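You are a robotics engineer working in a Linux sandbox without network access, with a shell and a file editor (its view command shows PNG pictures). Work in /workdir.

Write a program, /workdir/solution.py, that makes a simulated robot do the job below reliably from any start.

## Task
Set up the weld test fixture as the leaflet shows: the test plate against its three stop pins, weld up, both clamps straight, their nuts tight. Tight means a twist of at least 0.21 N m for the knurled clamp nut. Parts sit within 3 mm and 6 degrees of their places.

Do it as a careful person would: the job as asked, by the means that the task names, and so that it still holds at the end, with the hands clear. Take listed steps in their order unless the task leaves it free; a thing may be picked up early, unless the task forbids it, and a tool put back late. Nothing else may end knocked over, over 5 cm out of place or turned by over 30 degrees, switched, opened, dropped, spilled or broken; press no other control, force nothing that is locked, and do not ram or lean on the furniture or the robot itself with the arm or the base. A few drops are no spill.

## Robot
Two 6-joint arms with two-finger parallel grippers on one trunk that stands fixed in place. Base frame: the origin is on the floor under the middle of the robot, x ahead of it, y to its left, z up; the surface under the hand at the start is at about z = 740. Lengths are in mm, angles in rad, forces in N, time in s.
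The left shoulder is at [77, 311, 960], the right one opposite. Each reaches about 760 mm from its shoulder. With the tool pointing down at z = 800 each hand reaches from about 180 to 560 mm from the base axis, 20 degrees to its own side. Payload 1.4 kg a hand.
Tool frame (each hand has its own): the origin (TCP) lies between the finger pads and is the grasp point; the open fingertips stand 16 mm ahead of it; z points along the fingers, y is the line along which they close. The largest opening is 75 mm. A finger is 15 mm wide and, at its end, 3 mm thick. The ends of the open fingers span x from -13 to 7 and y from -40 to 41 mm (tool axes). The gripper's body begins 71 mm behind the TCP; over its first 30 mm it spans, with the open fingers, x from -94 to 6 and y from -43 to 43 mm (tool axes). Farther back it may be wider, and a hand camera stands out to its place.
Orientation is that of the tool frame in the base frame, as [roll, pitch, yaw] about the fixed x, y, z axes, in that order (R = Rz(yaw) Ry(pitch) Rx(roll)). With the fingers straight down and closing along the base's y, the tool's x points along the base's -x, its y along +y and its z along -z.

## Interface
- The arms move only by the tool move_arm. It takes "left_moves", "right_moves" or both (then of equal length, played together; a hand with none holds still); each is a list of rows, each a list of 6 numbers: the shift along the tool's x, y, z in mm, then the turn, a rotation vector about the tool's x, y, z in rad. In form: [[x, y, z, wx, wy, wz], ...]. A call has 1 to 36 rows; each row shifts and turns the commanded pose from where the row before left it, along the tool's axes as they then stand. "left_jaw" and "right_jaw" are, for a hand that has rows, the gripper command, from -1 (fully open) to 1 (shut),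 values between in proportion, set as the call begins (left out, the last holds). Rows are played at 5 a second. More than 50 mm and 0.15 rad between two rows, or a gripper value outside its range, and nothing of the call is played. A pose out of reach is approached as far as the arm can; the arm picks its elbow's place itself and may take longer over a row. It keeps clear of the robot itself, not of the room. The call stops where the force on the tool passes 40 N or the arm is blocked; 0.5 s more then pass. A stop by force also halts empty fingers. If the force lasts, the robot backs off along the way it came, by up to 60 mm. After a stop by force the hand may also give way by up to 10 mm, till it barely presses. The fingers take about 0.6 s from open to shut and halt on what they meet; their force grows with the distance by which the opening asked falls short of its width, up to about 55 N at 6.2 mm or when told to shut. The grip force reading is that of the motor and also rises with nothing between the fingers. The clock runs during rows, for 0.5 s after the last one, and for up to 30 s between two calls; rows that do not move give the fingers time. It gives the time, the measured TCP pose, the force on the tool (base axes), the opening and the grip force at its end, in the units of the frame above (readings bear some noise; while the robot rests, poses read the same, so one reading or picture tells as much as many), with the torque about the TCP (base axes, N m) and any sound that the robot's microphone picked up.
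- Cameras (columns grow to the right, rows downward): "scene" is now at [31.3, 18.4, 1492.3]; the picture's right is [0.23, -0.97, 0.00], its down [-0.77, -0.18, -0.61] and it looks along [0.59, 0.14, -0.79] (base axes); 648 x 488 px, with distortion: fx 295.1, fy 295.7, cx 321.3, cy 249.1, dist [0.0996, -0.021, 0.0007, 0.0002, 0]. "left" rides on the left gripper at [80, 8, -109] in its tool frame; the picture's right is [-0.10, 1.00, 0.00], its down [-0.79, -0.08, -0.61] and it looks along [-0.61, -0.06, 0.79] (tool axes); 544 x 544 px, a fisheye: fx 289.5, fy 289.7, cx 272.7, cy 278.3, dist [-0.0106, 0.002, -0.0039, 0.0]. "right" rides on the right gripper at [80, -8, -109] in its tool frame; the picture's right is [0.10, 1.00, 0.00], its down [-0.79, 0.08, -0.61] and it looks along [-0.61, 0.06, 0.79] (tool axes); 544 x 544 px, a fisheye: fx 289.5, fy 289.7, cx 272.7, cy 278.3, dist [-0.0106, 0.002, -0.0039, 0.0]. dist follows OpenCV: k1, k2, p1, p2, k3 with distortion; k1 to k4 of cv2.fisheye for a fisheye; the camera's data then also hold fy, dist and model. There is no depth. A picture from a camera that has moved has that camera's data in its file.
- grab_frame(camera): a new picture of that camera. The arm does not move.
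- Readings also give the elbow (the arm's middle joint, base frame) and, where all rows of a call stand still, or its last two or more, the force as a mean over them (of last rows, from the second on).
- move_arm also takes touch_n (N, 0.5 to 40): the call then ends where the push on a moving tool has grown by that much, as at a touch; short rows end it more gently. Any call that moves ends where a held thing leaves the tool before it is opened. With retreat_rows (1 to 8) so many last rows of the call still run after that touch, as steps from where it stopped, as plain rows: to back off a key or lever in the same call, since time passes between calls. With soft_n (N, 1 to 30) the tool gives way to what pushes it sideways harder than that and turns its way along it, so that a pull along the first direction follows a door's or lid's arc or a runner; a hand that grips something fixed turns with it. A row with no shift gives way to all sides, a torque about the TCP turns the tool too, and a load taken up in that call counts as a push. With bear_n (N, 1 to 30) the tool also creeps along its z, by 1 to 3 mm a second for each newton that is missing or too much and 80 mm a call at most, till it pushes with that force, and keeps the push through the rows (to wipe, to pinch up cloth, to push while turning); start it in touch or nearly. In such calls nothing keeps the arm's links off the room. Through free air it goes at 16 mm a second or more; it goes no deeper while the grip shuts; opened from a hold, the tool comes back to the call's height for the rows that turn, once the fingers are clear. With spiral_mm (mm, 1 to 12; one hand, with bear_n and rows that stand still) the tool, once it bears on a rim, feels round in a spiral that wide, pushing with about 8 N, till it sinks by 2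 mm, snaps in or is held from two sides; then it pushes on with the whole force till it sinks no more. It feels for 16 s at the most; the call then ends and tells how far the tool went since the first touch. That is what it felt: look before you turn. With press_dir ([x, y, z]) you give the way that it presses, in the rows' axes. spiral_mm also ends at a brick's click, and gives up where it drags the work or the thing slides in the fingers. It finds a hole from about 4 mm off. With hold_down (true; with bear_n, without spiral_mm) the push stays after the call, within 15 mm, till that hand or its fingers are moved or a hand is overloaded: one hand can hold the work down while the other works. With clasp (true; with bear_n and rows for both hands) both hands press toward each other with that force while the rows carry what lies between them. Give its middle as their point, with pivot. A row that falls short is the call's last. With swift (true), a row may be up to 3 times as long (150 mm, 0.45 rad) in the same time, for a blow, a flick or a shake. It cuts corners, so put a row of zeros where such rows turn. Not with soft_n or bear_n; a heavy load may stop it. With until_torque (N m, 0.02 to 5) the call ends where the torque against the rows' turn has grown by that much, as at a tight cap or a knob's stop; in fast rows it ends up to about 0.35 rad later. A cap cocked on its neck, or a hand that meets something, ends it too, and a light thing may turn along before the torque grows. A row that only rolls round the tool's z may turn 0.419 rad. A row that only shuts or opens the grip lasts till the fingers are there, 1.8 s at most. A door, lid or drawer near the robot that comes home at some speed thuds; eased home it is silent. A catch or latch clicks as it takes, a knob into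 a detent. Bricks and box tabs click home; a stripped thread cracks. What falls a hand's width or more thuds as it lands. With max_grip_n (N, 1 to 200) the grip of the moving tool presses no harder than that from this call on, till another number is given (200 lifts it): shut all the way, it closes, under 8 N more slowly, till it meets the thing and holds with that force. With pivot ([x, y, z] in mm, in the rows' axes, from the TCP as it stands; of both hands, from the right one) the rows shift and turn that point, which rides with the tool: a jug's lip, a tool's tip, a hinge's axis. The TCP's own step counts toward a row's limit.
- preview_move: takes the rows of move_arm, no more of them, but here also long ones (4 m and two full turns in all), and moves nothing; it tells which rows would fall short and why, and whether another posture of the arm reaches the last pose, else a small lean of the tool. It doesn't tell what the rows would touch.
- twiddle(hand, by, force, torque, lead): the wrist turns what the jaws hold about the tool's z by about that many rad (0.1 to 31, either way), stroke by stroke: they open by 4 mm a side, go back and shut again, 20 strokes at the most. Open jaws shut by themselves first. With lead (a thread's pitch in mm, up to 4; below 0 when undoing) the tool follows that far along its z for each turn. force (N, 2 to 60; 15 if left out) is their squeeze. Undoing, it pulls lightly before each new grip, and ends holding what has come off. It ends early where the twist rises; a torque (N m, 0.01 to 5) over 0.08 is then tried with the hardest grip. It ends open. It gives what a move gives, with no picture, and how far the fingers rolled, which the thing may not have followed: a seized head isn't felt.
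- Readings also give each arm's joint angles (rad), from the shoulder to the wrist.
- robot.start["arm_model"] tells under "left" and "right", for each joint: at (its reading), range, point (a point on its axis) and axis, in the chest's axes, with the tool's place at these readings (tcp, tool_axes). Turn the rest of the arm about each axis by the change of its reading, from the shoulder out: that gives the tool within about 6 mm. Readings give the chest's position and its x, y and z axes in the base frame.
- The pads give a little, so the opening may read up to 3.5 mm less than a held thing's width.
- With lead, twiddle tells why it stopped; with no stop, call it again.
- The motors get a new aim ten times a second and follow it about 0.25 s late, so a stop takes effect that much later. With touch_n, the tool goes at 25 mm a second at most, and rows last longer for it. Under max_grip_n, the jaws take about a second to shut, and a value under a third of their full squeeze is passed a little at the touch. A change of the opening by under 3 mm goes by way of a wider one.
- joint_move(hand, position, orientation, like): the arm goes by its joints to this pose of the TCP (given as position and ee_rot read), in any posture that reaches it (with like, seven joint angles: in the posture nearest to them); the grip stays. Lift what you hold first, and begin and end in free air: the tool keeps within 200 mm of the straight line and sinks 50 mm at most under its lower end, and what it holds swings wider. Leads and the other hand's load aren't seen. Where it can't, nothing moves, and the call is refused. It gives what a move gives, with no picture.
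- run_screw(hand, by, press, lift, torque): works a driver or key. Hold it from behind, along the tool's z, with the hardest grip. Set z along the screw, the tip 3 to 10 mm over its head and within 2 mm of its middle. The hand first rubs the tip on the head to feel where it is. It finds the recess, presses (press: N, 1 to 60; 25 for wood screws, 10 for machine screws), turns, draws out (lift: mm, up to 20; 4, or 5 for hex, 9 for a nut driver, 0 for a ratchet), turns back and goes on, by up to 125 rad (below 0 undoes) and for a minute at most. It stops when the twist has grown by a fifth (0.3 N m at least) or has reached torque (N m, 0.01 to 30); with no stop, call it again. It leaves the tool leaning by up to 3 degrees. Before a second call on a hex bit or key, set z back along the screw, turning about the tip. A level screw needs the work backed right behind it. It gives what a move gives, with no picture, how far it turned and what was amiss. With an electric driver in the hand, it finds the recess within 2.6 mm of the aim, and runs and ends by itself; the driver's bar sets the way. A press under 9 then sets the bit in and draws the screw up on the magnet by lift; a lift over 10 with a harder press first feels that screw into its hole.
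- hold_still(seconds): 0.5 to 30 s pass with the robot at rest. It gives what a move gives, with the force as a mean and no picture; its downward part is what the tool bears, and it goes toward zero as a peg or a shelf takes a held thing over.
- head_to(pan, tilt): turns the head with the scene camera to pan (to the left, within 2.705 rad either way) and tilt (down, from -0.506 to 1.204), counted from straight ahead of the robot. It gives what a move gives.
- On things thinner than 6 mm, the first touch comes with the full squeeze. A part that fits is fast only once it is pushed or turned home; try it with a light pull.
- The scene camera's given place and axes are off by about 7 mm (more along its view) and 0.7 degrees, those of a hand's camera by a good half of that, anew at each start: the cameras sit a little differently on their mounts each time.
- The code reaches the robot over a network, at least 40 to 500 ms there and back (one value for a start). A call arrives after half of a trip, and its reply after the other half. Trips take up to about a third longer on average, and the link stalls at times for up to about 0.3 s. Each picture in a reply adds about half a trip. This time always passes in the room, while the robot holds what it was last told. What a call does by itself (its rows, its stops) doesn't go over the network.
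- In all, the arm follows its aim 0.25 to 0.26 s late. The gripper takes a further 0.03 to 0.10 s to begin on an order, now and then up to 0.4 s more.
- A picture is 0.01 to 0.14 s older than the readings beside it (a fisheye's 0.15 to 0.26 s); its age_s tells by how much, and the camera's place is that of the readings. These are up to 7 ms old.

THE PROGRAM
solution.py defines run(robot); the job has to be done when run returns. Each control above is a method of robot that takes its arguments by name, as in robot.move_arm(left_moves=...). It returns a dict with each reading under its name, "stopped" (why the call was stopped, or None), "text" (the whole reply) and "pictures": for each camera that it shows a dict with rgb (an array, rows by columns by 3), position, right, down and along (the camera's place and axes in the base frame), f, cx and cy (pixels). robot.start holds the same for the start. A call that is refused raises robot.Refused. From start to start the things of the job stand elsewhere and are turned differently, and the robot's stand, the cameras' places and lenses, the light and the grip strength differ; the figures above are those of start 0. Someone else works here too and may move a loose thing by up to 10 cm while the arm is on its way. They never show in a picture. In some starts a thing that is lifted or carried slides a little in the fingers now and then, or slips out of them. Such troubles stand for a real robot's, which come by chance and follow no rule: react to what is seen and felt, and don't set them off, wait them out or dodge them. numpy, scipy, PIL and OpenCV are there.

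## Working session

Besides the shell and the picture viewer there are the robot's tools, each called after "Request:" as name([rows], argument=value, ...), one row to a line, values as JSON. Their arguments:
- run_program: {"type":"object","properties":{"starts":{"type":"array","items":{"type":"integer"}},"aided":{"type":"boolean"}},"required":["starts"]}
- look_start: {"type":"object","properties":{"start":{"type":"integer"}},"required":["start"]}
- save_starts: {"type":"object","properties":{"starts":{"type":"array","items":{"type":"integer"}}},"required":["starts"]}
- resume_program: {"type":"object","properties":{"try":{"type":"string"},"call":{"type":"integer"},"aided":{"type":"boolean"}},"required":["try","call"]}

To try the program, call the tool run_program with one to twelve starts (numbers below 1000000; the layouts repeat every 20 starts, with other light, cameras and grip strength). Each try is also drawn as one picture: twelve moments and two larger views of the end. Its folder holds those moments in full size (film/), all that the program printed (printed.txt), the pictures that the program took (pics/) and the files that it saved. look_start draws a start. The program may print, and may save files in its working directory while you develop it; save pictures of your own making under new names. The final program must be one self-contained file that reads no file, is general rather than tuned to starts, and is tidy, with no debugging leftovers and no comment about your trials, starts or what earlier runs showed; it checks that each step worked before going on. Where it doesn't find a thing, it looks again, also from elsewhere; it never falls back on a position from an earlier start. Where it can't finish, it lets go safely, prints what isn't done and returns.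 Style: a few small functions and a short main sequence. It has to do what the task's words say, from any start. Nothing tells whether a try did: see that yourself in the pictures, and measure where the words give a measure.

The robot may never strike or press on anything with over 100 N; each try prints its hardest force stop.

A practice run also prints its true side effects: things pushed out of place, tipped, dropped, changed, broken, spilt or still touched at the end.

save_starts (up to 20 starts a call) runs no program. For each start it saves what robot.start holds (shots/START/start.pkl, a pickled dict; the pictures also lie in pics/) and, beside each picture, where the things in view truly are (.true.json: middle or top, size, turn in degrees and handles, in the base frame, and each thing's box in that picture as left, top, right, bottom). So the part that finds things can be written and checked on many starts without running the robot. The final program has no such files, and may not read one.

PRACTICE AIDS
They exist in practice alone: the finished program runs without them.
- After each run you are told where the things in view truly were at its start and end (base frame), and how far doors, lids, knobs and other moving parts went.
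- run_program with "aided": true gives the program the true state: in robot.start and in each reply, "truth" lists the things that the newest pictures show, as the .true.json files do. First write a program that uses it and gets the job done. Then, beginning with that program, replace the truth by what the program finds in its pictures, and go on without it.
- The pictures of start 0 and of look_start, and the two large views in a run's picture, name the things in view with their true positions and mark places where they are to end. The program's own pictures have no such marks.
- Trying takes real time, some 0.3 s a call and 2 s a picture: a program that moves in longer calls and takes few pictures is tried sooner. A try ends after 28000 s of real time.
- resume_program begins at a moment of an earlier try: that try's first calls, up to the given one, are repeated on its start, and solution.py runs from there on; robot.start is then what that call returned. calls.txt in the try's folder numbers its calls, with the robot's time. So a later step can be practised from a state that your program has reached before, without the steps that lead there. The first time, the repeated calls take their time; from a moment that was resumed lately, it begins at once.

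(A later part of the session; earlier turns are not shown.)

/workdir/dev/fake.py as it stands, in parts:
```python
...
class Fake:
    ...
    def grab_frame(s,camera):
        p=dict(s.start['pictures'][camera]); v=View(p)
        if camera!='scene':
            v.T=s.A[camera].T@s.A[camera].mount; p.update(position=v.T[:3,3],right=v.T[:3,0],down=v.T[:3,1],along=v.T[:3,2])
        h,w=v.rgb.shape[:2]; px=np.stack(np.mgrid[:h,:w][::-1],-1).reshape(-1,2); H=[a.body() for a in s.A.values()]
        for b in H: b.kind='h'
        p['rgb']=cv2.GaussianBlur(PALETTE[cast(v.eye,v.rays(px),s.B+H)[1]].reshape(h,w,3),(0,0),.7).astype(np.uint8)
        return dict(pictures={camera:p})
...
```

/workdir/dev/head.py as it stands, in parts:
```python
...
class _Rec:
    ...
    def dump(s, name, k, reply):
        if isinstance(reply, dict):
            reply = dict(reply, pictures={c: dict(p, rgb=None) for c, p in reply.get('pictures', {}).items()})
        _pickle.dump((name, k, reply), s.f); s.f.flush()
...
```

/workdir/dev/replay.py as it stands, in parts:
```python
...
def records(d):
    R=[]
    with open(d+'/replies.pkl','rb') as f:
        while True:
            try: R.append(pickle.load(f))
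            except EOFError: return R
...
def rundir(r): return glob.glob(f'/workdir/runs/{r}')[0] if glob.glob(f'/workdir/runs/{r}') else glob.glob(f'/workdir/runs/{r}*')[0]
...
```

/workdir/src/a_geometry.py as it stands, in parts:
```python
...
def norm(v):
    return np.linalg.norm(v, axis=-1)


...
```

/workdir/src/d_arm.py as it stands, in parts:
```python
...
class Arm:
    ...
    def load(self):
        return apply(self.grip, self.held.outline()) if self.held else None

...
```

Request:
run_program(starts=[134])

```text
start 134: the program ran to its end; ended at 1865 s after 934 calls; force stops 0; side effects: none; picture: runs/027_start134/film.png
truly, at the start (base frame, mm): rest button middle [404.0, 318.0, 763.0], turned -101.0 degrees; rest button middle [396.0, 276.0, 763.0], turned -101.0 degrees; rest button middle [387.0, 235.0, 763.0], turned -101.0 degrees; stop pin middle [379.0, 194.0, 767.0], turned -101.0 degrees; stop pin middle [453.0, 308.0, 767.0], turned -101.0 degrees; stop pin middle [445.0, 267.0, 767.0], turned -101.0 degrees; heel post middle [436.0, 225.0, 769.0], turned -101.0 degrees; heel post middle [428.0, 184.0, 769.0], turned -101.0 degrees; welded test plate middle [645.0, 221.0, 747.0], turned -63.0 degrees; strap clamp middle [477.0, -175.0, 746.0], turned -113.0 degrees; thick washer middle [575.0, -354.0, 744.0], turned -61.0 degrees; strap clamp middle [554.0, -235.0, 746.0], turned -85.0 degrees; thick washer middle [519.0, -343.0, 744.0], turned -97.0 degrees; spark shield middle [642.0, -272.0, 785.0], turned -84.0 degrees; knurled clamp nut middle [420.0, -269.0, 750.0], turned -10.0 degrees; knurled clamp nut middle [449.0, -359.0, 750.0], turned 22.0 degrees
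truly, at the end (base frame, mm): rest button middle [557.0, 40.0, 763.0], turned -110.0 degrees; rest button middle [557.0, -40.0, 763.0], turned -126.0 degrees; stop pin middle [547.0, 62.0, 767.0], turned -107.0 degrees; stop pin middle [599.0, 26.0, 768.0], turned -92.0 degrees; stop pin middle [599.0, -26.0, 767.0], turned -126.0 degrees; heel post middle [566.0, 105.0, 769.0], turned -144.0 degrees; heel post middle [566.0, -106.0, 769.0], turned -102.0 degrees; welded test plate middle [567.0, -1.0, 783.0], turned -92.0 degrees; strap clamp middle [567.0, 80.0, 794.0], turned 91.0 degrees; thick washer middle [566.0, 78.0, 804.0], turned -21.0 degrees; strap clamp middle [566.0, -79.0, 794.0], turned -89.0 degrees; thick washer middle [566.0, -77.0, 804.0], turned -70.0 degrees; spark shield middle [637.0, -1.0, 799.0], turned 90.0 degrees; knurled clamp nut middle [566.0, 78.0, 818.0], turned -18.0 degrees; knurled clamp nut middle [566.0, -78.0, 818.0], turned 12.0 degrees; pin rack middle [416.0, 251.0, 751.0], turned -101.0 degrees
The fixture is set up.
```

```bash
cd /workdir; sed -n '363,376p;385,401p' runs/026_start134/calls.txt; grep -n "STEP plate" runs/027_start134/log.txt; awk '/STEP plate/{f=1} /STEP clamp/{f=0} f' runs/027_start134/log.txt | cut -c1-170 | head -32; grep -E "TROUBLE|STOPPED|STAND" runs/027_start134/log.txt
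```

```text
363 547.7 s grab_frame
364 550.0 s move_arm
365 551.0 s hold_still
366 552.1 s hold_still
367 553.1 s hold_still
368 553.2 s grab_frame
369 554.6 s move_arm
370 556.0 s move_arm
371 563.8 s move_arm
372 565.2 s move_arm
373 573.0 s move_arm
374 575.0 s move_arm
375 576.1 s head_to
376 576.2 s grab_frame
385 598.8 s move_arm
386 599.9 s hold_still
387 600.9 s hold_still
388 602.0 s hold_still
389 602.0 s grab_frame
390 603.8 s move_arm
391 605.0 s move_arm
392 608.2 s move_arm
393 611.0 s move_arm
394 612.5 s move_arm
395 614.1 s move_arm
396 619.0 s move_arm
397 621.6 s move_arm
398 629.6 s move_arm
399 631.6 s move_arm
400 632.6 s head_to
401 632.7 s grab_frame
292:311 STEP plate [ 0.  0. 14.]
311 STEP plate [ 0.  0. 14.]
311   plan plate left take 2.3 on 2.7 direct 5.0 from [651 232 745] h-63 t51 to [571   6 783] h-82 t52 True
312   travel left [647.  238.7 822.2] top 855 merit 4.0
317   DOUBT
317   look left 0.81/91 [-10.3  -2.8  -0.9   0.1   0.   -0.1]
317   refit plate 0.80/99 [-1.2  0.  -0.2  0.   0.  -0.1] [653.9 223.  739.8]
317   travel left [645.8 238.7 776.5] top 821 merit 4.0
322   look left False [0. 0. 0. 0. 0. 0.]
322   refit plate 0.48/56 [ 4.1 -8.   0.1  0.   0.   0.2] [658.1 215.  740. ]
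326   at grasp [-3.2 -0.1 -0.8  0.2  0.3  0.1] [4.6 0.4 0.6]
327   closed [-1.3 -0.  -1.5  0.2  0.   0.1] [13.  -0.1  0.3] 49.5
328   plate goal [ -4.6  -6.    2.1 -14.1  -0.1 179.5]
328   travel left [567.9  14.2 812.4] top 880 merit 4.0
328   travel right [ 260. -460.  990.] top 990 merit 10.0
331   watch [np.int64(72), np.int64(70), np.int64(38)] 100
331   travel right [ 517.1 -114.   902.2] top 990 merit 10.0
334   look right 0.76/177 [ 0.4 -0.2 -0.1  0.1 -0.  -0. ]
335   look left 0.76/159 [-1.6  1.2 -1.3  0.1  0.3  0.1]
335   measure plate 1.5 0 0 0.58/85 [-0.6  6.4 -0.4  0.8 -0.1  0.2]
339   look right 0.78/177 [ 0. -0. -0.  0.  0.  0.]
340   look left 0.81/154 [-0.4  0.5 -0.5  0.   0.1  0.1]
340   measure plate 0.7 0 0 0.67/89 [ 0.1 -0.1 -0.   0.  -0.   0.1]
341   set down [-0.2  1.1 -0.9  0.6  0.5  0.5] [-13.    5.3   2.9]
346   look left 0.78/208 [-0.2 -0.4  0.3 -0.1 -0.1  0. ]
347   look right 0.75/201 [-0.  0. -0.  0.  0.  0.]
347   refit plate 0.77/138 [-0.9  2.2 -0.  -0.  -0.   0.3] [570.7  -1.9 776. ]
347   gaps [5.8 6.  4.2] [-5.6 -3.9 -0.  -0.  -0.   0.3]
347   push plate right 7.9 mm cost 0.5 [-10  -2  -5] h12 t45
348   travel right [522.8   1.1 811.3] top 902 merit 4.0
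348   travel left [260. 460. 990.] top 990 merit 4.4
350   watch [np.int64(137), np.int64(138), np.int64(139)] 37
351   travel left [512.3 160.2 885.4] top 980 merit 10.0
919   STAND [-14.    8.4   0.   -0.    0.   26.3]
931   STAND [ 2.7 17.9  0.  -0.   0.  12.5]
```

```bash
cd /workdir && grep -h "plan plate" runs/02[1-5]*/log.txt | cut -c1-150 | head -20; grep -h "measure plate" runs/02[1-5]*/log.txt | awk '{print}' | grep -v " 0.7 0 0" | cut -c1-120 | head -60
```

```text
300   plan plate left take 2.9 on 1.0 direct 4.0 from [605 207 744] h-86 t45 to [563  -8 780] h-90 t45 True
302   plan plate left take 0.4 on 1.0 direct 1.4 from [407  -7 745] h-42 t39 to [581  -3 781] h-86 t39 True
307   plan plate left take 0.5 on 1.2 direct 1.6 from [384  -3 745] h-44 t45 to [547   1 781] h-87 t45 True
326   plan plate left take 0.5 on 1.1 direct 1.6 from [410  -9 745] h-40 t47 to [553 -15 781] h-87 t48 True
306   plan plate left take 0.5 on 1.2 direct 1.7 from [402  -3 745] h-45 t48 to [561 -19 781] h-87 t48 True
306   plan plate left take 0.5 on 1.0 direct 1.5 from [406  -5 745] h-48 t45 to [554  12 781] h-87 t45 True
285   plan plate left take 1.0 on 2.2 direct 3.2 from [696 283 744] h-49 t48 to [623  44 783] h-82 t49 True
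327   plan plate left take 3.2 on 1.6 direct 4.7 from [651 224 744] h-62 t51 to [569  -4 782] h-84 t51 True
348   plan plate left take 6.3 on 2.7 direct 9.0 from [651 231 742] h-63 t51 to [568   6 783] h-82 t52 True
361   plan plate left take 3.0 on 2.7 direct 5.7 from [648 233 743] h-63 t51 to [568   6 783] h-82 t52 True
401   plan plate left take 0.5 on 1.5 direct 2.0 from [403   0 745] h-38 t48 to [569  -4 782] h-84 t48 True
310   plan plate left take 0.4 on 1.1 direct 1.5 from [408  -9 746] h-40 t42 to [565   0 781] h-87 t42 True
323   plan plate left take 2.2 on 1.2 direct 3.4 from [641 263 744] h-74 t51 to [560  -5 780] h-91 t51 True
288   plan plate left take 1.3 on 1.0 direct 2.4 from [599 318 744] h-60 t45 to [577  -2 781] h-87 t45 True
320   plan plate left take 1.2 on 1.0 direct 2.2 from [602 243 744] h-59 t45 to [577  -2 781] h-87 t45 True
317   plan plate left take 0.5 on 1.6 direct 2.1 from [411 -10 745] h-48 t48 to [616  46 782] h-86 t48 True
416   plan plate left take 0.5 on 2.2 direct 2.6 from [410  -6 745] h-40 t45 to [607  53 783] h-81 t46 True
330   plan plate left take 0.5 on 1.3 direct 1.8 from [373  69 745] h-39 t36 to [562  93 780] h-90 t36 True
310   plan plate left take 2.3 on 1.0 direct 3.4 from [611 217 744] h-85 t45 to [570   2 780] h-90 t45 True
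300   plan plate left take 1.2 on 1.2 direct 2.4 from [652 355 744] h-50 t48 to [561  50 781] h-90 t48 True
318   measure plate 1.5 0 0 0.66/78 [-0.2  3.5  1.1  0.5  0.1  0.3]
320   measure plate 1.5 0 0 0.66/96 [ 1.   1.2  0.4  0.4  0.1 -0. ]
324   measure plate 1.5 0 0 0.61/84 [ 0.3  0.4 -0.2  0.4 -0.  -0.1]
342   measure plate 1.5 0 0 0.60/79 [ 0.7  1.  -0.1  0.3  0.2 -0.2]
322   measure plate 1.5 0 0 0.64/98 [ 1.  -0.3  0.5  0.2 -0.1 -0.2]
323   measure plate 1.5 0 0 0.73/94 [ 0.3  0.3  1.5 -0.1  0.1  0.2]
303   measure plate 1.5 0 0 0.61/95 [ 1.1  2.3  1.5  0.4 -0.  -0. ]
418   measure plate 1.5 0 0 0.69/103 [ 0.6  0.9  1.7  0.3  0.  -0.2]
328   measure plate 1.5 0 0 0.61/88 [-0.1  1.3  1.2  0.2  0.1 -0.2]
341   measure plate 1.5 0 0 0.56/73 [ 2.3  1.9 -0.3  0.7 -0.3  0.1]
337   measure plate 1.5 0 0 0.56/74 [0.9 1.3 0.7 0.2 0.  0.1]
335   measure plate 1.5 0 0 0.53/69 [-1.2  2.6 -1.6  0.8  0.1 -0. ]
433   measure plate 1.5 0 0 0.53/80 [-0.3  0.5  1.9  0.   0.2 -0. ]
349   measure plate 1.5 0 0 0.71/117 [ 0.1  0.1  0.1 -0.3 -0.1 -0.1]
329   measure plate 1.5 0 0 0.66/87 [ 2.2  0.8 -0.   0.3  0.1 -0.2]
319   measure plate 1.5 0 0 0.70/87 [-0.4 -0.6  1.6  0.4  0.2 -0.2]
361   measure plate 1.5 0 0 0.62/78 [0.2 1.2 1.  0.3 0.2 0.3]
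425   measure plate 1.5 0 0 0.73/117 [-0.5  0.1 -0.1  0.   0.1 -0.2]
342   measure plate 1.5 0 0 0.57/92 [ 1.   0.3  0.5  0.1  0.1 -0.2]
405   measure plate 1.5 0 0 0.69/101 [-0.1  1.1  1.6 -0.2  0.4 -0.1]
343   measure plate 1.5 0 0 0.66/88 [ 1.   0.8 -5.  -1.7  0.  -0.1]
342   measure plate 1.5 0 0 0.67/101 [ 0.3  1.7  1.   0.4  0.3 -0.3]
345   measure plate 1.5 0 0 0.55/78 [-0.   0.5  1.5  0.4  0.2 -0.1]
351   measure plate 1.5 0 0 0.57/76 [ 1.1  1.1  1.5 -0.1 -0.2  0.4]
345   measure plate 1.5 0 0 0.56/81 [ 0.2  0.6 -0.1  0.3 -0.   0. ]
336   measure plate 1.5 0 0 0.54/77 [-0.2  1.6  1.4  0.3 -0.  -0.4]
337   measure plate 1.5 0 0 0.64/90 [ 3.1  0.4 -0.2  1.   0.5  0.1]
367   measure plate 1.5 0 0 0.62/86 [ 0.3 -0.5  1.2  0.3  0.1 -0.3]
399   measure plate 1.5 0 0 0.56/72 [ 0.9  0.3  0.6  0.4 -0.3  0.1]
319   measure plate 1.5 0 0 0.66/77 [ 1.9  0.9  0.6  0.6 -0.  -0.1]
331   measure plate 1.5 0 0 0.70/93 [ 0.4  0.5  1.7  0.4 -0.1  0.2]
347   measure plate 1.5 0 0 0.70/98 [-0.2 -0.5  0.2  0.2  0.1 -0.1]
348   measure plate 1.5 0 0 0.58/91 [ 0.5  0.3  1.5  0.1 -0.1  0.6]
421   measure plate 1.5 0 0 0.74/118 [ 0.7 -0.5  0.7 -0.1 -0.1 -0. ]
333   measure plate 1.5 0 0 0.57/71 [ 0.6 -0.   2.2  1.  -0.   0. ]
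343   measure plate 1.5 0 0 0.62/83 [ 0.8  0.6  0.3  0.1  0.1 -0. ]
```

```bash
cd /workdir && cat > solution.py <<'E'
def run(robot):
    print({k: v for k, v in robot.start.items() if k.startswith("left_") or k == "stopped"})
    for c in ("left", "scene"):
        robot.grab_frame(camera=c)
E
```

```text
(no output)
```

Request:
resume_program(try="026_start134", call=394)

```text
start 134: the program ran to its end; ended at 613 s after 2 calls; force stops 0; side effects: wf coupon is still touched; picture: runs/028_start134/film.png
truly, at the start (base frame, mm): rest button middle [404.0, 318.0, 763.0], turned -101.0 degrees; rest button middle [396.0, 276.0, 763.0], turned -101.0 degrees; rest button middle [387.0, 235.0, 763.0], turned -101.0 degrees; stop pin middle [379.0, 194.0, 767.0], turned -101.0 degrees; stop pin middle [453.0, 308.0, 767.0], turned -101.0 degrees; stop pin middle [445.0, 267.0, 767.0], turned -101.0 degrees; heel post middle [436.0, 225.0, 769.0], turned -101.0 degrees; heel post middle [428.0, 184.0, 769.0], turned -101.0 degrees; welded test plate middle [645.0, 221.0, 747.0], turned -63.0 degrees; strap clamp middle [477.0, -175.0, 746.0], turned -113.0 degrees; thick washer middle [575.0, -354.0, 744.0], turned -61.0 degrees; strap clamp middle [554.0, -235.0, 746.0], turned -85.0 degrees; thick washer middle [519.0, -343.0, 744.0], turned -97.0 degrees; spark shield middle [642.0, -272.0, 785.0], turned -84.0 degrees; knurled clamp nut middle [420.0, -269.0, 750.0], turned -10.0 degrees; knurled clamp nut middle [449.0, -359.0, 750.0], turned 22.0 degrees
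truly, at the end (base frame, mm): rest button middle [557.0, 40.0, 763.0], turned -111.0 degrees; rest button middle [578.0, 0.0, 763.0], turned -120.0 degrees; rest button middle [557.0, -40.0, 763.0], turned -126.0 degrees; stop pin middle [547.0, 62.0, 767.0], turned -107.0 degrees; stop pin middle [598.0, 26.0, 767.0], turned -90.0 degrees; stop pin middle [599.0, -26.0, 767.0], turned -126.0 degrees; heel post middle [566.0, 106.0, 769.0], turned -144.0 degrees; heel post middle [566.0, -106.0, 769.0], turned -102.0 degrees; welded test plate middle [640.0, 219.0, 747.0], turned -63.0 degrees; strap clamp middle [477.0, -175.0, 746.0], turned -113.0 degrees; thick washer middle [575.0, -354.0, 744.0], turned -61.0 degrees; strap clamp middle [554.0, -235.0, 746.0], turned -85.0 degrees; thick washer middle [519.0, -343.0, 744.0], turned -97.0 degrees; spark shield middle [642.0, -272.0, 785.0], turned -84.0 degrees; knurled clamp nut middle [420.0, -269.0, 750.0], turned -10.0 degrees; knurled clamp nut middle [449.0, -359.0, 750.0], turned 22.0 degrees
{'stopped': None, 'left_position': [647.1, 229.8, 744.9], 'left_ee_rot': [-2.984, 0.828, 2.148], 'left_ft_force': [-4.4, -0.6, 0.8], 'left_mean force': [0.54, 0.56, 1.74], 'left_ft_torque': [0.01, -0.17, 0.04], 'left_grip_width': 49.5, 'left_grasp_force': 50.4, 'left_joint angles': [-0.037, 1.496, 0.0, 0.401, 0.899, 0.791, -0.956], 'left_elbow': [343.0, 310.1, 979.9]}
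```

Request:
resume_program(try="026_start134", call=395)

```text
start 134: the program ran to its end; ended at 614 s after 2 calls; force stops 0; side effects: wf coupon is still touched; picture: runs/029_start134/film.png
truly, at the start (base frame, mm): rest button middle [404.0, 318.0, 763.0], turned -101.0 degrees; rest button middle [396.0, 276.0, 763.0], turned -101.0 degrees; rest button middle [387.0, 235.0, 763.0], turned -101.0 degrees; stop pin middle [379.0, 194.0, 767.0], turned -101.0 degrees; stop pin middle [453.0, 308.0, 767.0], turned -101.0 degrees; stop pin middle [445.0, 267.0, 767.0], turned -101.0 degrees; heel post middle [436.0, 225.0, 769.0], turned -101.0 degrees; heel post middle [428.0, 184.0, 769.0], turned -101.0 degrees; welded test plate middle [645.0, 221.0, 747.0], turned -63.0 degrees; strap clamp middle [477.0, -175.0, 746.0], turned -113.0 degrees; thick washer middle [575.0, -354.0, 744.0], turned -61.0 degrees; strap clamp middle [554.0, -235.0, 746.0], turned -85.0 degrees; thick washer middle [519.0, -343.0, 744.0], turned -97.0 degrees; spark shield middle [642.0, -272.0, 785.0], turned -84.0 degrees; knurled clamp nut middle [420.0, -269.0, 750.0], turned -10.0 degrees; knurled clamp nut middle [449.0, -359.0, 750.0], turned 22.0 degrees
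truly, at the end (base frame, mm): rest button middle [557.0, 40.0, 763.0], turned -111.0 degrees; rest button middle [578.0, 0.0, 763.0], turned -120.0 degrees; rest button middle [557.0, -40.0, 763.0], turned -126.0 degrees; stop pin middle [547.0, 62.0, 767.0], turned -107.0 degrees; stop pin middle [598.0, 26.0, 767.0], turned -90.0 degrees; stop pin middle [599.0, -26.0, 767.0], turned -126.0 degrees; heel post middle [566.0, 106.0, 769.0], turned -144.0 degrees; heel post middle [566.0, -106.0, 769.0], turned -102.0 degrees; welded test plate middle [623.0, 221.0, 755.0], turned -62.0 degrees; strap clamp middle [477.0, -175.0, 746.0], turned -113.0 degrees; thick washer middle [575.0, -354.0, 744.0], turned -61.0 degrees; strap clamp middle [554.0, -235.0, 746.0], turned -85.0 degrees; thick washer middle [519.0, -343.0, 744.0], turned -97.0 degrees; spark shield middle [642.0, -272.0, 785.0], turned -84.0 degrees; knurled clamp nut middle [420.0, -269.0, 750.0], turned -10.0 degrees; knurled clamp nut middle [449.0, -359.0, 750.0], turned 22.0 degrees
{'stopped': None, 'left_position': [632.4, 230.8, 747.7], 'left_ee_rot': [-2.909, 0.772, 2.21], 'left_ft_force': [8.6, 0.5, -9.7], 'left_ft_torque': [-0.05, 0.24, -0.03], 'left_grip_width': 49.5, 'left_grasp_force': 49.7, 'left_joint angles': [-0.035, 1.497, 0.0, 0.367, 1.004, 0.81, -0.951], 'left_elbow': [342.8, 309.8, 979.2]}
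```

Request:
resume_program(try="026_start134", call=396)

```text
start 134: the program ran to its end; ended at 619 s after 2 calls; force stops 1, the hardest at 45 N; side effects: wf coupon is still touched; picture: runs/030_start134/film.png
truly, at the start (base frame, mm): rest button middle [404.0, 318.0, 763.0], turned -101.0 degrees; rest button middle [396.0, 276.0, 763.0], turned -101.0 degrees; rest button middle [387.0, 235.0, 763.0], turned -101.0 degrees; stop pin middle [379.0, 194.0, 767.0], turned -101.0 degrees; stop pin middle [453.0, 308.0, 767.0], turned -101.0 degrees; stop pin middle [445.0, 267.0, 767.0], turned -101.0 degrees; heel post middle [436.0, 225.0, 769.0], turned -101.0 degrees; heel post middle [428.0, 184.0, 769.0], turned -101.0 degrees; welded test plate middle [645.0, 221.0, 747.0], turned -63.0 degrees; strap clamp middle [477.0, -175.0, 746.0], turned -113.0 degrees; thick washer middle [575.0, -354.0, 744.0], turned -61.0 degrees; strap clamp middle [554.0, -235.0, 746.0], turned -85.0 degrees; thick washer middle [519.0, -343.0, 744.0], turned -97.0 degrees; spark shield middle [642.0, -272.0, 785.0], turned -84.0 degrees; knurled clamp nut middle [420.0, -269.0, 750.0], turned -10.0 degrees; knurled clamp nut middle [449.0, -359.0, 750.0], turned 22.0 degrees
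truly, at the end (base frame, mm): rest button middle [557.0, 40.0, 763.0], turned -111.0 degrees; rest button middle [578.0, 0.0, 763.0], turned -120.0 degrees; rest button middle [557.0, -40.0, 763.0], turned -126.0 degrees; stop pin middle [547.0, 62.0, 767.0], turned -107.0 degrees; stop pin middle [598.0, 26.0, 767.0], turned -90.0 degrees; stop pin middle [599.0, -26.0, 767.0], turned -126.0 degrees; heel post middle [566.0, 106.0, 769.0], turned -144.0 degrees; heel post middle [566.0, -106.0, 769.0], turned -102.0 degrees; welded test plate middle [594.0, 90.0, 802.0], turned -80.0 degrees; strap clamp middle [477.0, -175.0, 746.0], turned -113.0 degrees; thick washer middle [575.0, -354.0, 744.0], turned -61.0 degrees; strap clamp middle [554.0, -235.0, 746.0], turned -85.0 degrees; thick washer middle [519.0, -343.0, 744.0], turned -97.0 degrees; spark shield middle [642.0, -272.0, 785.0], turned -84.0 degrees; knurled clamp nut middle [420.0, -269.0, 750.0], turned -10.0 degrees; knurled clamp nut middle [449.0, -359.0, 750.0], turned 22.0 degrees
{'stopped': 'stopped in row 21 (left hand): the force on the tool passed its limit at 45 N (the readings are from after the stop); the commanded pose is now the measured one', 'left_position': [636.5, 86.2, 859.7], 'left_ee_rot': [2.723, 0.55, 1.436], 'left_ft_force': [-15.0, 5.9, -8.1], 'left_ft_torque': [0.07, -0.3, -0.01], 'left_grip_width': 49.5, 'left_grasp_force': 49.7, 'left_joint angles': [0.307, 1.054, 0.0, 0.819, 0.714, 1.159, -1.161], 'left_elbow': [297.8, 224.8, 1090.2]}
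```

```bash
cd /workdir && python3 - <<'E'
import cv2,glob,numpy as np
ims=[]
for r in ('028','029','030'):
    p=sorted(glob.glob(f'runs/{r}_start134/pics/*left.png'))[-1]; im=cv2.imread(p)[::-1,::-1]; ims.append(((im/255)**.75*255).astype(np.uint8))
cv2.imwrite('tmp/a.png',np.hstack(ims))
E
```

```text
(no output)
```

View /workdir/tmp/a.png

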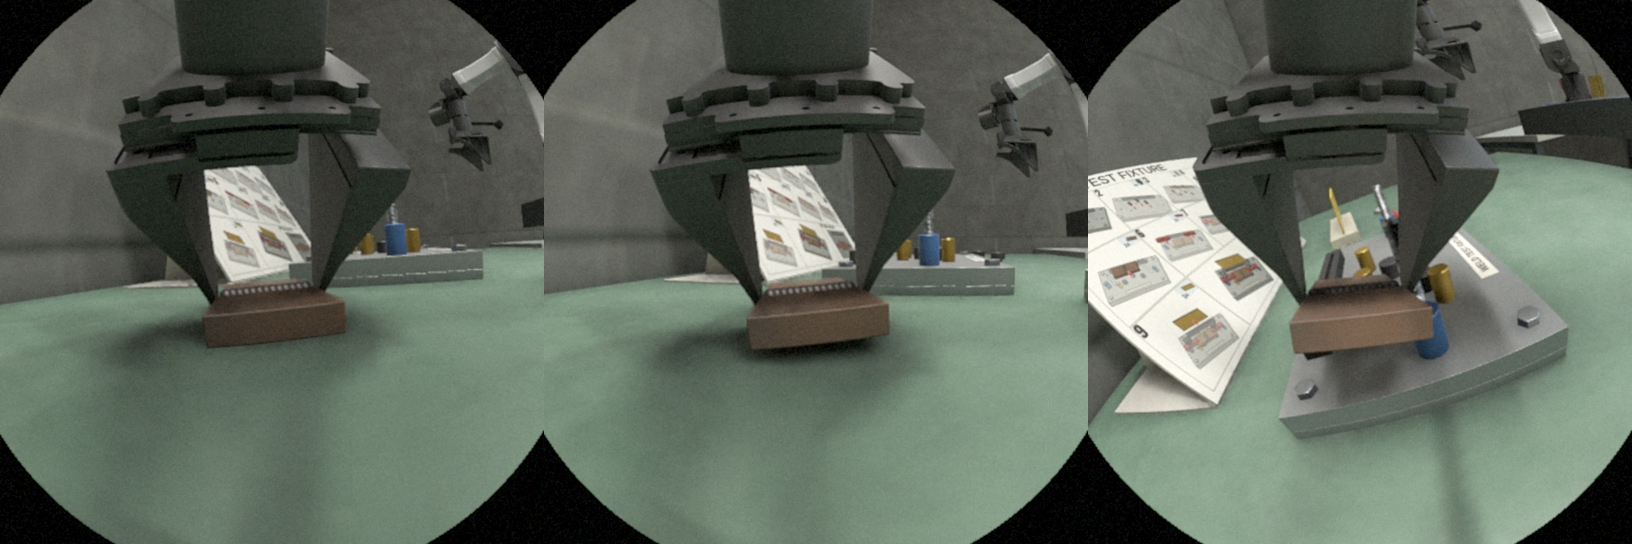

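```bash
cd /workdir && ls runs/030_start134/pics; for f in runs/028_start134/pics/*left.json runs/030_start134/pics/*left.json; do python3 -c "
import json;d=json.load(open('$f'));print('$f',{k:d[k] for k in d if k in('position','along','age_s','time')})"; done; cat > tmp/r1.py <<'E'
import sys; sys.path.insert(0,'/workdir/dev')
from replay import *
R=records(rundir('027_start134')); i=-1
for n,k,r in R:
    i+=1+(r.get('extra',0) if isinstance(r,dict) else 0)
    if 323<=i<=342 and 'left_position' in r: print(i,n,{a:(len(b) if isinstance(b,list) else b) for a,b in k.items()}, r['left_position'],r['left_joint angles'],r['left_ft_force'],r['stopped'])
E
python3 tmp/r1.py; grep -h -A1 "plate goal" runs/02[1-7]*/log.txt | grep travel | awk '{print $(NF-2), $NF}' | sort | uniq -c
```

```text
446_left.json
446_left.png
447_scene.json
447_scene.png
runs/028_start134/pics/443_left.json {'position': [595.5, 355.1, 756.0], 'along': [0.3818, -0.9213, -0.0742], 'age_s': 0.212}
runs/030_start134/pics/446_left.json {'position': [616.0, 213.2, 903.8], 'along': [0.1417, -0.9369, -0.3196], 'age_s': 0.205}
323 move_arm {'left_moves': 5} [658.9, 227.0, 759.0] [-0.033, 1.468, 0.0, 0.419, 0.85, 0.784, -0.953] [-9.2, -0.2, 2.5] None
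324 move_arm {'left_moves': 4} [657.3, 228.7, 756.3] [-0.031, 1.44, 0.0, 0.482, 0.813, 0.799, -0.942] [-9.5, 2.4, 8.1] None
325 move_arm {'left_moves': 9} [647.2, 225.1, 750.3] [-0.024, 1.384, 0.0, 0.611, 0.763, 0.805, -0.942] [-12.2, -1.3, 1.7] None
326 move_arm {'left_moves': 3} [646.8, 226.1, 747.6] [-0.026, 1.407, 0.0, 0.572, 0.789, 0.805, -0.944] [4.6, 0.4, 0.6] None
327 move_arm {'left_moves': 3, 'left_jaw': 1.0} [648.8, 227.0, 746.8] [-0.028, 1.419, 0.0, 0.553, 0.792, 0.806, -0.942] [13.0, -0.1, 0.3] None
328 move_arm {'left_moves': 5} [642.4, 231.0, 756.9] [-0.028, 1.398, 0.0, 0.538, 0.864, 0.836, -0.942] [-13.7, -1.7, -2.7] None
329 move_arm {'right_moves': 36} [642.6, 230.7, 757.8] [-0.028, 1.4, 0.0, 0.531, 0.869, 0.836, -0.942] [-5.9, -0.3, -3.8] None
330 move_arm {'right_moves': 7} [642.5, 230.6, 757.8] [-0.028, 1.4, 0.0, 0.531, 0.869, 0.836, -0.942] [-5.9, -0.8, -3.9] None
331 move_arm {'left_moves': 23} [560.8, 24.0, 792.9] [0.363, 1.126, 0.0, 0.942, 0.691, 0.855, -1.065] [-4.7, 1.0, -3.4] None
332 move_arm {'right_moves': 28} [561.0, 23.9, 792.9] [0.363, 1.126, 0.0, 0.942, 0.691, 0.855, -1.065] [-2.3, 0.7, -3.1] None
333 hold_still {'seconds': 0.5} [561.0, 23.9, 792.9] [0.363, 1.126, 0.0, 0.942, 0.691, 0.855, -1.065] [-3.0, 0.9, -3.1] None
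336 move_arm {'left_moves': 4} [562.8, 12.1, 793.7] [0.374, 1.124, 0.0, 0.963, 0.627, 0.827, -1.063] [0.1, 0.0, -3.6] None
337 hold_still {'seconds': 0.5} [562.9, 11.9, 793.4] [0.374, 1.126, 0.0, 0.962, 0.628, 0.827, -1.063] [-6.9, 2.7, -5.5] None
338 hold_still {'seconds': 0.5} [563.0, 11.8, 793.5] [0.374, 1.126, 0.0, 0.962, 0.627, 0.827, -1.063] [-3.8, 1.0, -4.1] None
341 move_arm {'left_moves': 6} [564.7, 9.5, 784.1] [0.375, 1.141, 0.0, 0.976, 0.583, 0.819, -1.056] [-13.0, 5.3, 2.9] None
342 move_arm {'left_moves': 3, 'max_grip_n': 200, 'left_jaw': -0.5733333333333333} [567.5, 6.0, 787.8] [0.375, 1.141, 0.0, 0.972, 0.565, 0.803, -1.059] [-4.0, 2.0, 0.1] None
      1 837 1.8
     15 880 4.0
      6 881 4.0
      3 882 4.0
      2 884 4.0
      1 885 4.0
      2 886 4.0
      4 888 4.0
      1 889 4.0
      1 891 4.0
      1 894 4.0
      1 901 4.0
```

```bash
cd /workdir && cat > solution.py <<'E'
def run(robot):
    print(robot.start["text"][:600])
    for i in range(3):
        print(robot.grab_frame(camera="left")["pictures"]["left"]["position"])
        r = robot.hold_still(seconds=.5)
        print([r["left_" + k] for k in ("position", "ft_force", "ft_torque", "joint angles", "grip_width")])
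E
```

```text
(no output)
```

Request:
resume_program(try="026_start134", call=396)

```text
start 134: the program ran to its end; ended at 622 s after 6 calls; force stops 1, the hardest at 45 N; side effects: wf coupon is still touched; picture: runs/031_start134/film.png
truly, at the start (base frame, mm): rest button middle [404.0, 318.0, 763.0], turned -101.0 degrees; rest button middle [396.0, 276.0, 763.0], turned -101.0 degrees; rest button middle [387.0, 235.0, 763.0], turned -101.0 degrees; stop pin middle [379.0, 194.0, 767.0], turned -101.0 degrees; stop pin middle [453.0, 308.0, 767.0], turned -101.0 degrees; stop pin middle [445.0, 267.0, 767.0], turned -101.0 degrees; heel post middle [436.0, 225.0, 769.0], turned -101.0 degrees; heel post middle [428.0, 184.0, 769.0], turned -101.0 degrees; welded test plate middle [645.0, 221.0, 747.0], turned -63.0 degrees; strap clamp middle [477.0, -175.0, 746.0], turned -113.0 degrees; thick washer middle [575.0, -354.0, 744.0], turned -61.0 degrees; strap clamp middle [554.0, -235.0, 746.0], turned -85.0 degrees; thick washer middle [519.0, -343.0, 744.0], turned -97.0 degrees; spark shield middle [642.0, -272.0, 785.0], turned -84.0 degrees; knurled clamp nut middle [420.0, -269.0, 750.0], turned -10.0 degrees; knurled clamp nut middle [449.0, -359.0, 750.0], turned 22.0 degrees
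truly, at the end (base frame, mm): rest button middle [557.0, 40.0, 763.0], turned -111.0 degrees; rest button middle [578.0, 0.0, 763.0], turned -120.0 degrees; rest button middle [557.0, -40.0, 763.0], turned -126.0 degrees; stop pin middle [547.0, 62.0, 767.0], turned -107.0 degrees; stop pin middle [598.0, 26.0, 767.0], turned -90.0 degrees; stop pin middle [599.0, -26.0, 767.0], turned -126.0 degrees; heel post middle [566.0, 106.0, 769.0], turned -144.0 degrees; heel post middle [566.0, -106.0, 769.0], turned -102.0 degrees; welded test plate middle [627.0, 70.0, 850.0], turned -80.0 degrees; strap clamp middle [477.0, -175.0, 746.0], turned -113.0 degrees; thick washer middle [575.0, -354.0, 744.0], turned -61.0 degrees; strap clamp middle [554.0, -235.0, 746.0], turned -85.0 degrees; thick washer middle [519.0, -343.0, 744.0], turned -97.0 degrees; spark shield middle [642.0, -272.0, 785.0], turned -84.0 degrees; knurled clamp nut middle [420.0, -269.0, 750.0], turned -10.0 degrees; knurled clamp nut middle [449.0, -359.0, 750.0], turned 22.0 degrees
time: 619.0
left_position: [636.5, 86.2, 859.7]
left_ee_rot: [2.723, 0.55, 1.436]
left_ft_force: [-15.0, 5.9, -8.1]
left_ft_torque: [0.07, -0.3, -0.01]
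left_grip_width: 49.5
left_grasp_force: 49.7
left_joint angles: [0.307, 1.054, 0.0, 0.819, 0.714, 1.159, -1.161]
left_elbow: [297.8, 224.8, 1090.2]
right_position: [252.6, -456.9, 983.3]
right_ee_rot: [3.096, -0.005, -3.091]
right_ft_force: [0.5, 0.8, 0.1]
right_ft_torque: [0.01, -0.02, -0.02]
right_grip_width: 74.5
right_grasp_force: 0.2
right_joint angles: [-0.599, 0.07, 0.0, 1.742, 1.363, 1.538, -0.649]
right_elbow: [92.1, -322.0, 1223.1]
le
[616.  213.2 903.8]
[[618.8, 89.9, 848.1], [-9.6, 3.2, -5.1], [0.16, 0.2, -0.03], [0.305, 1.059, 0.0, 0.82, 0.789, 1.145, -1.15], 49.5]
[606.1 213.  897. ]
[[626.5, 81.8, 855.1], [-8.9, 1.7, -6.1], [0.18, 0.11, 0.03], [0.309, 1.059, 0.0, 0.813, 0.749, 1.122, -1.15], 49.5]
[610.8 209.3 898.6]
[[626.6, 81.7, 855.3], [-7.6, 2.2, -5.8], [0.2, 0.14, 0.03], [0.309, 1.059, 0.0, 0.813, 0.749, 1.121, -1.15], 49.5]
```

```bash
cd /workdir && python3 - <<'E'
import cv2,glob,numpy as np
ims=[]
for p in sorted(glob.glob(f'runs/031_start134/pics/*left.png')):
    im=cv2.imread(p)[::-1,::-1]; ims.append(((im/255)**.75*255).astype(np.uint8))
cv2.imwrite('tmp/a.png',np.hstack(ims))
E
```

```text
(no output)
```

View /workdir/tmp/a.png

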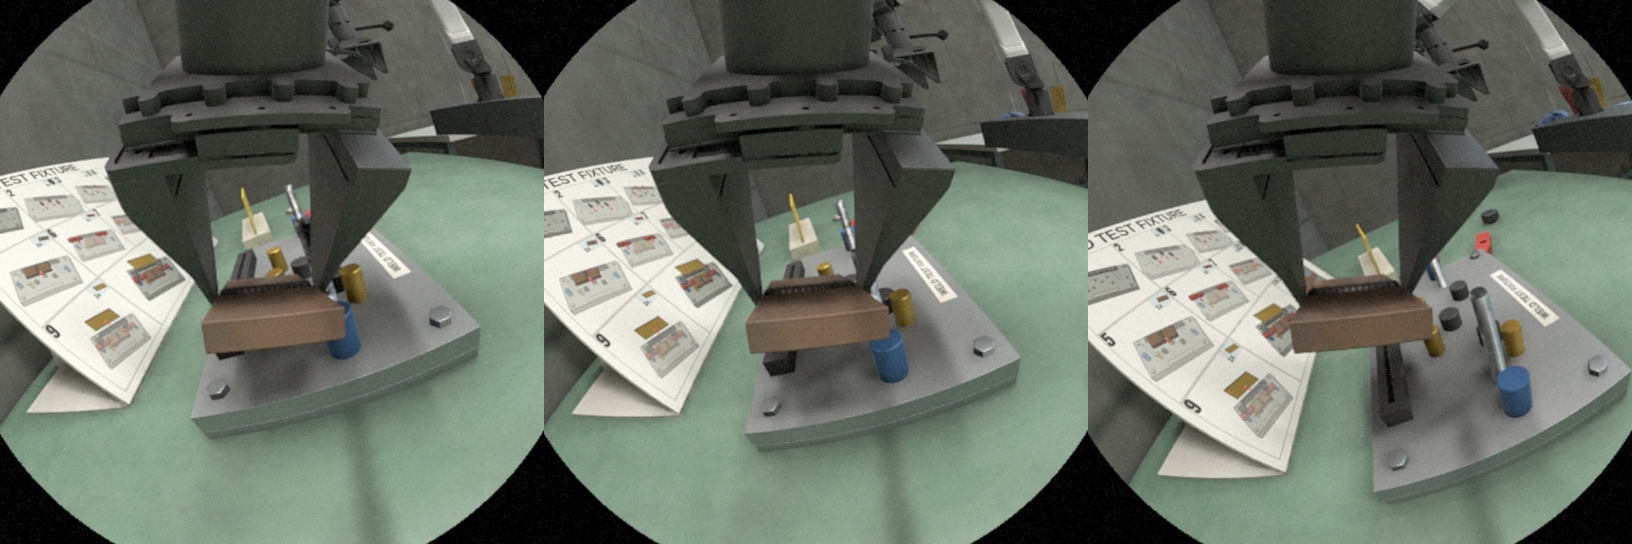

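```bash
cd /workdir && cat > tmp/osc.py <<'E'
import sys; sys.path.insert(0,'/workdir/dev')
from replay import *
import pickle
rows=[]
for d in sorted(glob.glob('/workdir/runs/02[1-7]_start*')):
    if not os.path.exists(d+'/replies.pkl'): continue
    R=records(d); i=-1
    for j,(n,k,r) in enumerate(R):
        i+=1+(r.get('extra',0) if isinstance(r,dict) else 0)
        if n=='move_arm' and isinstance(r,dict) and j+1<len(R) and R[j+1][0]=='hold_still':
            s='left' if 'left_moves' in k else 'right'
            m=j+1
            while m<len(R) and R[m][0]=='hold_still': m+=1
            P=np.array([R[x][2][s+'_position'] for x in range(j,m)])
            p=j-1
            while not (isinstance(R[p][2],dict) and s+'_position' in R[p][2]): p-=1
            rows.append((d[14:],i,s,m-j-1,np.linalg.norm(P-P[-1],axis=1).max(),len(k[s+'_moves']),R[p][2][s+'_joint angles'],R[m-1][2][s+'_joint angles'],r[s+'_grip_width']))
pickle.dump(rows,open('/workdir/tmp/osc.pkl','wb'))
print(len(rows),np.bincount([r[3] for r in rows]))
amp=np.array([r[4] for r in rows]); el=np.array([r[7][3] for r in rows]); e0=np.array([r[6][3] for r in rows])
for lo,hi in zip((0,.4,.5,.6,.7,.8,1,1.3,1.8),(.4,.5,.6,.7,.8,1,1.3,1.8,3.1)):
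    m=(el>=lo)&(el<hi); m0=(e0>=lo)&(e0<hi)&(el>.8)
    print(lo,hi,m.sum(),np.percentile(amp[m],[50,90,99,100]).round(1) if m.any() else '', '| from',m0.sum(),np.percentile(amp[m0],[50,90,99,100]).round(1) if m0.any() else '')
for r in sorted(rows,key=lambda r:-r[4])[:25]: print(*r[:4],'%.1f'%r[4],*r[5:])
E
python3 tmp/osc.py
```

```text
6553 [   0 4867 1679    6    1]
0 0.4 17 [ 0.4  4.5 13.1 14.7] | from 1 [0.2 0.2 0.2 0.2]
0.4 0.5 12 [0.2 5.3 6.7 6.9] | from 0 
0.5 0.6 64 [0.1 1.5 2.3 2.6] | from 12 [0.1 0.2 0.3 0.3]
0.6 0.7 392 [0.1 0.8 2.2 3. ] | from 63 [0.1 0.3 1.4 2.2]
0.7 0.8 990 [0.2 0.8 2.  3.4] | from 273 [0.1 0.6 1.1 1.3]
0.8 1 1132 [0.1 0.7 1.6 4.7] | from 829 [0.1 0.6 1.6 4.7]
1 1.3 628 [0.1 0.4 1.4 5.7] | from 513 [0.1 0.5 1.6 5.7]
1.3 1.8 1885 [0.1 0.3 1.  2.2] | from 2497 [0.1 0.3 1.  2. ]
1.8 3.1 1433 [0.1 0.2 1.  1.7] | from 890 [0.1 0.2 1.  1.5]
025_start114 320 left 4 14.7 6 [-0.026, 1.34, 0.0, 0.466, 0.96, 0.801, -0.932] [-0.028, 1.517, 0.0, 0.265, 0.948, 0.785, -0.925] 72.6
025_start114 315 left 3 6.9 14 [0.241, 0.838, 0.0, 1.464, 0.234, 1.072, -0.517] [-0.026, 1.34, 0.0, 0.466, 0.96, 0.801, -0.932] 72.6
022_start93 179 right 2 5.7 3 [0.29, 1.131, 0.0, 1.058, -0.07, 0.63, -1.0] [0.295, 1.119, 0.0, 1.065, -0.003, 0.616, -0.937] 2.3
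021_start94 349 left 1 5.7 18 [0.175, 0.651, 0.0, 1.869, -0.417, 1.71, 0.066] [-0.045, 1.361, 0.0, 0.41, 1.009, 0.796, -0.976] 72.9
025_start123 883 right 2 4.7 4 [0.258, 1.234, 0.0, 0.85, 0.19, 0.415, -0.817] [0.262, 1.222, 0.0, 0.878, 0.197, 0.433, -0.82] 2.3
021_start94 332 left 1 4.5 5 [-0.03, 1.325, 0.0, 0.492, 0.944, 0.803, -0.932] [-0.028, 1.48, 0.0, 0.353, 0.937, 0.803, -0.942] 72.9
021_start94 365 left 1 4.5 6 [-0.051, 1.3, 0.0, 0.536, 0.944, 0.791, -0.97] [-0.047, 1.511, 0.0, 0.267, 0.983, 0.777, -0.963] 72.9
022_start92 101 right 3 3.7 3 [0.152, 1.147, 0.0, 1.019, 0.264, 0.337, -1.077] [0.154, 1.138, 0.0, 1.042, 0.262, 0.351, -1.073] 2.4
025_start121 847 left 2 3.4 13 [0.164, 0.44, 0.0, 1.588, 0.501, 0.78, -0.88] [0.37, 1.096, 0.0, 0.705, 0.958, 0.857, -1.124] 44.1
024_start100 1030 right 2 3.0 29 [0.618, 1.201, 0.0, 0.747, 0.578, 2.37, 0.745] [0.293, 1.248, 0.0, 0.66, 0.639, 0.815, -0.717] 44.4
027_start134 318 left 3 2.9 5 [-0.04, 1.297, 0.0, 0.546, 0.944, 0.799, -0.958] [-0.045, 1.473, 0.0, 0.37, 0.941, 0.794, -0.958] 72.5
025_start117 995 left 2 2.9 5 [0.677, 1.115, 0.0, 0.843, 0.476, 1.635, 0.005] [0.677, 1.093, 0.0, 0.754, 0.592, 1.635, 0.003] 30.4
023_start93 105 right 2 2.6 24 [0.271, 1.23, 0.0, 0.843, 0.113, 0.56, -1.016] [0.264, 1.299, 0.0, 0.735, 0.012, 0.695, -0.468] 12.5
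024_start108 731 right 2 2.6 32 [0.559, 1.061, 0.0, 0.848, 0.96, 2.231, 1.176] [0.278, 1.08, 0.0, 0.82, 0.993, 0.89, -1.251] 44.1
025_start114 591 left 2 2.6 29 [-0.515, 0.148, 0.0, 1.653, 1.445, 1.578, -0.527] [0.201, 0.991, 0.0, 0.586, 0.956, 0.869, -0.651] 74.9
021_start99 759 right 1 2.5 32 [0.62, 1.215, 0.0, 0.653, 0.717, 2.335, 0.824] [0.3, 1.169, 0.0, 0.752, 0.627, 0.813, -0.873] 44.0
024_start100 1056 right 2 2.5 29 [0.618, 1.215, 0.0, 0.73, 0.59, 2.372, 0.754] [0.293, 1.248, 0.0, 0.677, 0.62, 0.819, -0.707] 44.4
027_start134 873 right 2 2.5 4 [0.178, 1.126, 0.0, 1.025, 0.297, 0.414, -1.204] [0.178, 1.108, 0.0, 1.073, 0.262, 0.424, -1.197] 2.3
027_start134 632 right 2 2.5 5 [0.641, 1.047, 0.0, 0.972, 0.367, 1.627, 0.023] [0.641, 1.011, 0.0, 0.906, 0.463, 1.627, 0.021] 40.2
025_start113 805 right 2 2.4 33 [0.654, 1.126, 0.0, 0.866, 0.515, 2.424, 0.857] [0.283, 1.183, 0.0, 0.756, 0.602, 0.7, -0.949] 43.9
021_start93 895 right 1 2.4 9 [0.253, 1.323, 0.0, 0.691, 0.031, 0.639, -0.525] [0.269, 1.326, 0.0, 0.672, 0.038, 0.691, -0.463] 14.4
025_start123 800 right 2 2.4 33 [0.656, 1.129, 0.0, 0.752, 0.916, 2.302, 1.203] [0.353, 1.121, 0.0, 0.782, 0.876, 0.857, -1.066] 43.9
022_start61 155 left 2 2.4 15 [0.318, 0.995, 0.0, 0.808, 0.593, 1.59, -0.166] [0.646, 1.274, 0.0, 0.609, 0.269, 1.599, -0.007] 75.0
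025_start118 207 left 2 2.2 3 [0.545, 1.148, 0.0, 0.852, 0.613, 2.012, 0.688] [0.545, 1.155, 0.0, 0.88, 0.574, 2.019, 0.689] 12.4
023_start33 56 right 2 2.2 27 [-0.569, 0.098, 0.0, 1.676, 1.304, 1.588, -0.59] [0.4, 1.14, 0.0, 0.688, 0.686, 2.571, 0.934] 75.1
```

```bash
cd /workdir && cat > solution.py <<'E'
def run(robot):
    for i in range(36):
        r = robot.grab_frame(camera="left")
        print(r.get("time"), r["pictures"]["left"]["position"], r["pictures"]["left"].get("age_s"), r.get("left_joint angles"))
E
```

```text
(no output)
```

Request:
resume_program(try="026_start134", call=396)

```text
start 134: the program ran to its end; ended at 623 s after 36 calls; force stops 1, the hardest at 45 N; side effects: wf coupon is still touched; picture: runs/032_start134/film.png
truly, at the start (base frame, mm): rest button middle [404.0, 318.0, 763.0], turned -101.0 degrees; rest button middle [396.0, 276.0, 763.0], turned -101.0 degrees; rest button middle [387.0, 235.0, 763.0], turned -101.0 degrees; stop pin middle [379.0, 194.0, 767.0], turned -101.0 degrees; stop pin middle [453.0, 308.0, 767.0], turned -101.0 degrees; stop pin middle [445.0, 267.0, 767.0], turned -101.0 degrees; heel post middle [436.0, 225.0, 769.0], turned -101.0 degrees; heel post middle [428.0, 184.0, 769.0], turned -101.0 degrees; welded test plate middle [645.0, 221.0, 747.0], turned -63.0 degrees; strap clamp middle [477.0, -175.0, 746.0], turned -113.0 degrees; thick washer middle [575.0, -354.0, 744.0], turned -61.0 degrees; strap clamp middle [554.0, -235.0, 746.0], turned -85.0 degrees; thick washer middle [519.0, -343.0, 744.0], turned -97.0 degrees; spark shield middle [642.0, -272.0, 785.0], turned -84.0 degrees; knurled clamp nut middle [420.0, -269.0, 750.0], turned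 -10.0 degrees; knurled clamp nut middle [449.0, -359.0, 750.0], turned 22.0 degrees
truly, at the end (base frame, mm): rest button middle [557.0, 40.0, 763.0], turned -111.0 degrees; rest button middle [578.0, 0.0, 763.0], turned -120.0 degrees; rest button middle [557.0, -40.0, 763.0], turned -126.0 degrees; stop pin middle [547.0, 62.0, 767.0], turned -107.0 degrees; stop pin middle [598.0, 26.0, 767.0], turned -90.0 degrees; stop pin middle [599.0, -26.0, 767.0], turned -126.0 degrees; heel post middle [566.0, 106.0, 769.0], turned -144.0 degrees; heel post middle [566.0, -106.0, 769.0], turned -102.0 degrees; welded test plate middle [627.0, 70.0, 850.0], turned -80.0 degrees; strap clamp middle [477.0, -175.0, 746.0], turned -113.0 degrees; thick washer middle [575.0, -354.0, 744.0], turned -61.0 degrees; strap clamp middle [554.0, -235.0, 746.0], turned -85.0 degrees; thick washer middle [519.0, -343.0, 744.0], turned -97.0 degrees; spark shield middle [642.0, -272.0, 785.0], turned -84.0 degrees; knurled clamp nut middle [420.0, -269.0, 750.0], turned -10.0 degrees; knurled clamp nut middle [449.0, -359.0, 750.0], turned 22.0 degrees
None [616.  213.2 903.8] 0.205 None
None [613.9 214.1 902.3] 0.205 None
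None [606.8 216.5 899. ] 0.203 None
None [604.7 217.3 897.8] 0.204 None
None [602.8 217.8 896.8] 0.204 None
None [601.4 218.7 896.7] 0.205 None
None [599.6 219.1 895.4] 0.205 None
None [598.3 219.4 894.8] 0.229 None
None [598.7 219.3 895.2] 0.206 None
None [604.8 214.1 896.8] 0.217 None
None [608.7 210.8 897.3] 0.217 None
None [609.5 210.  897.1] 0.227 None
None [609.5 210.  896.8] 0.218 None
None [609.7 209.8 897.3] 0.218 None
None [610.7 209.5 898.4] 0.219 None
None [610.7 209.5 898.4] 0.219 None
None [610.7 209.5 898.4] 0.22 None
None [610.7 209.5 898.4] 0.22 None
None [610.7 209.5 898.4] 0.211 None
None [610.7 209.4 898.4] 0.211 None
None [610.7 209.4 898.4] 0.212 None
None [610.7 209.4 898.5] 0.212 None
None [610.7 209.4 898.5] 0.212 None
None [610.7 209.4 898.5] 0.203 None
None [610.8 209.4 898.5] 0.203 None
None [610.8 209.4 898.5] 0.204 None
None [610.8 209.4 898.5] 0.204 None
None [610.8 209.4 898.5] 0.205 None
None [610.8 209.4 898.5] 0.225 None
None [610.8 209.4 898.5] 0.216 None
None [610.8 209.4 898.5] 0.226 None
None [610.8 209.4 898.5] 0.226 None
None [610.8 209.4 898.6] 0.227 None
None [610.8 209.4 898.6] 0.217 None
None [610.8 209.4 898.6] 0.228 None
None [610.8 209.4 898.6] 0.205 None
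```

```bash
cd /workdir && cat runs/032_start134/calls.txt | tail -36 | awk '{printf "%s ", $2}'; python3 - <<'E'
import cv2,glob,numpy as np
ims=[]
for p in sorted(glob.glob(f'runs/032_start134/pics/*left.png'))[:36]:
    im=cv2.imread(p)[::-1,::-1]; ims.append(cv2.resize(((im/255)**.75*255).astype(np.uint8),(170,170),interpolation=cv2.INTER_AREA))
cv2.imwrite('tmp/a.png',np.vstack([np.hstack(ims[i:i+9]) for i in range(0,36,9)]))
E
```

```text
619.0 619.1 619.4 619.5 619.6 619.7 619.8 619.9 620.0 620.1 620.2 620.4 620.5 620.5 620.6 620.8 620.9 621.0 621.0 621.1 621.2 621.3 621.4 621.5 621.6 621.7 621.8 621.9 622.0 622.1 622.2 622.4 622.5 622.5 622.6 622.8 
```

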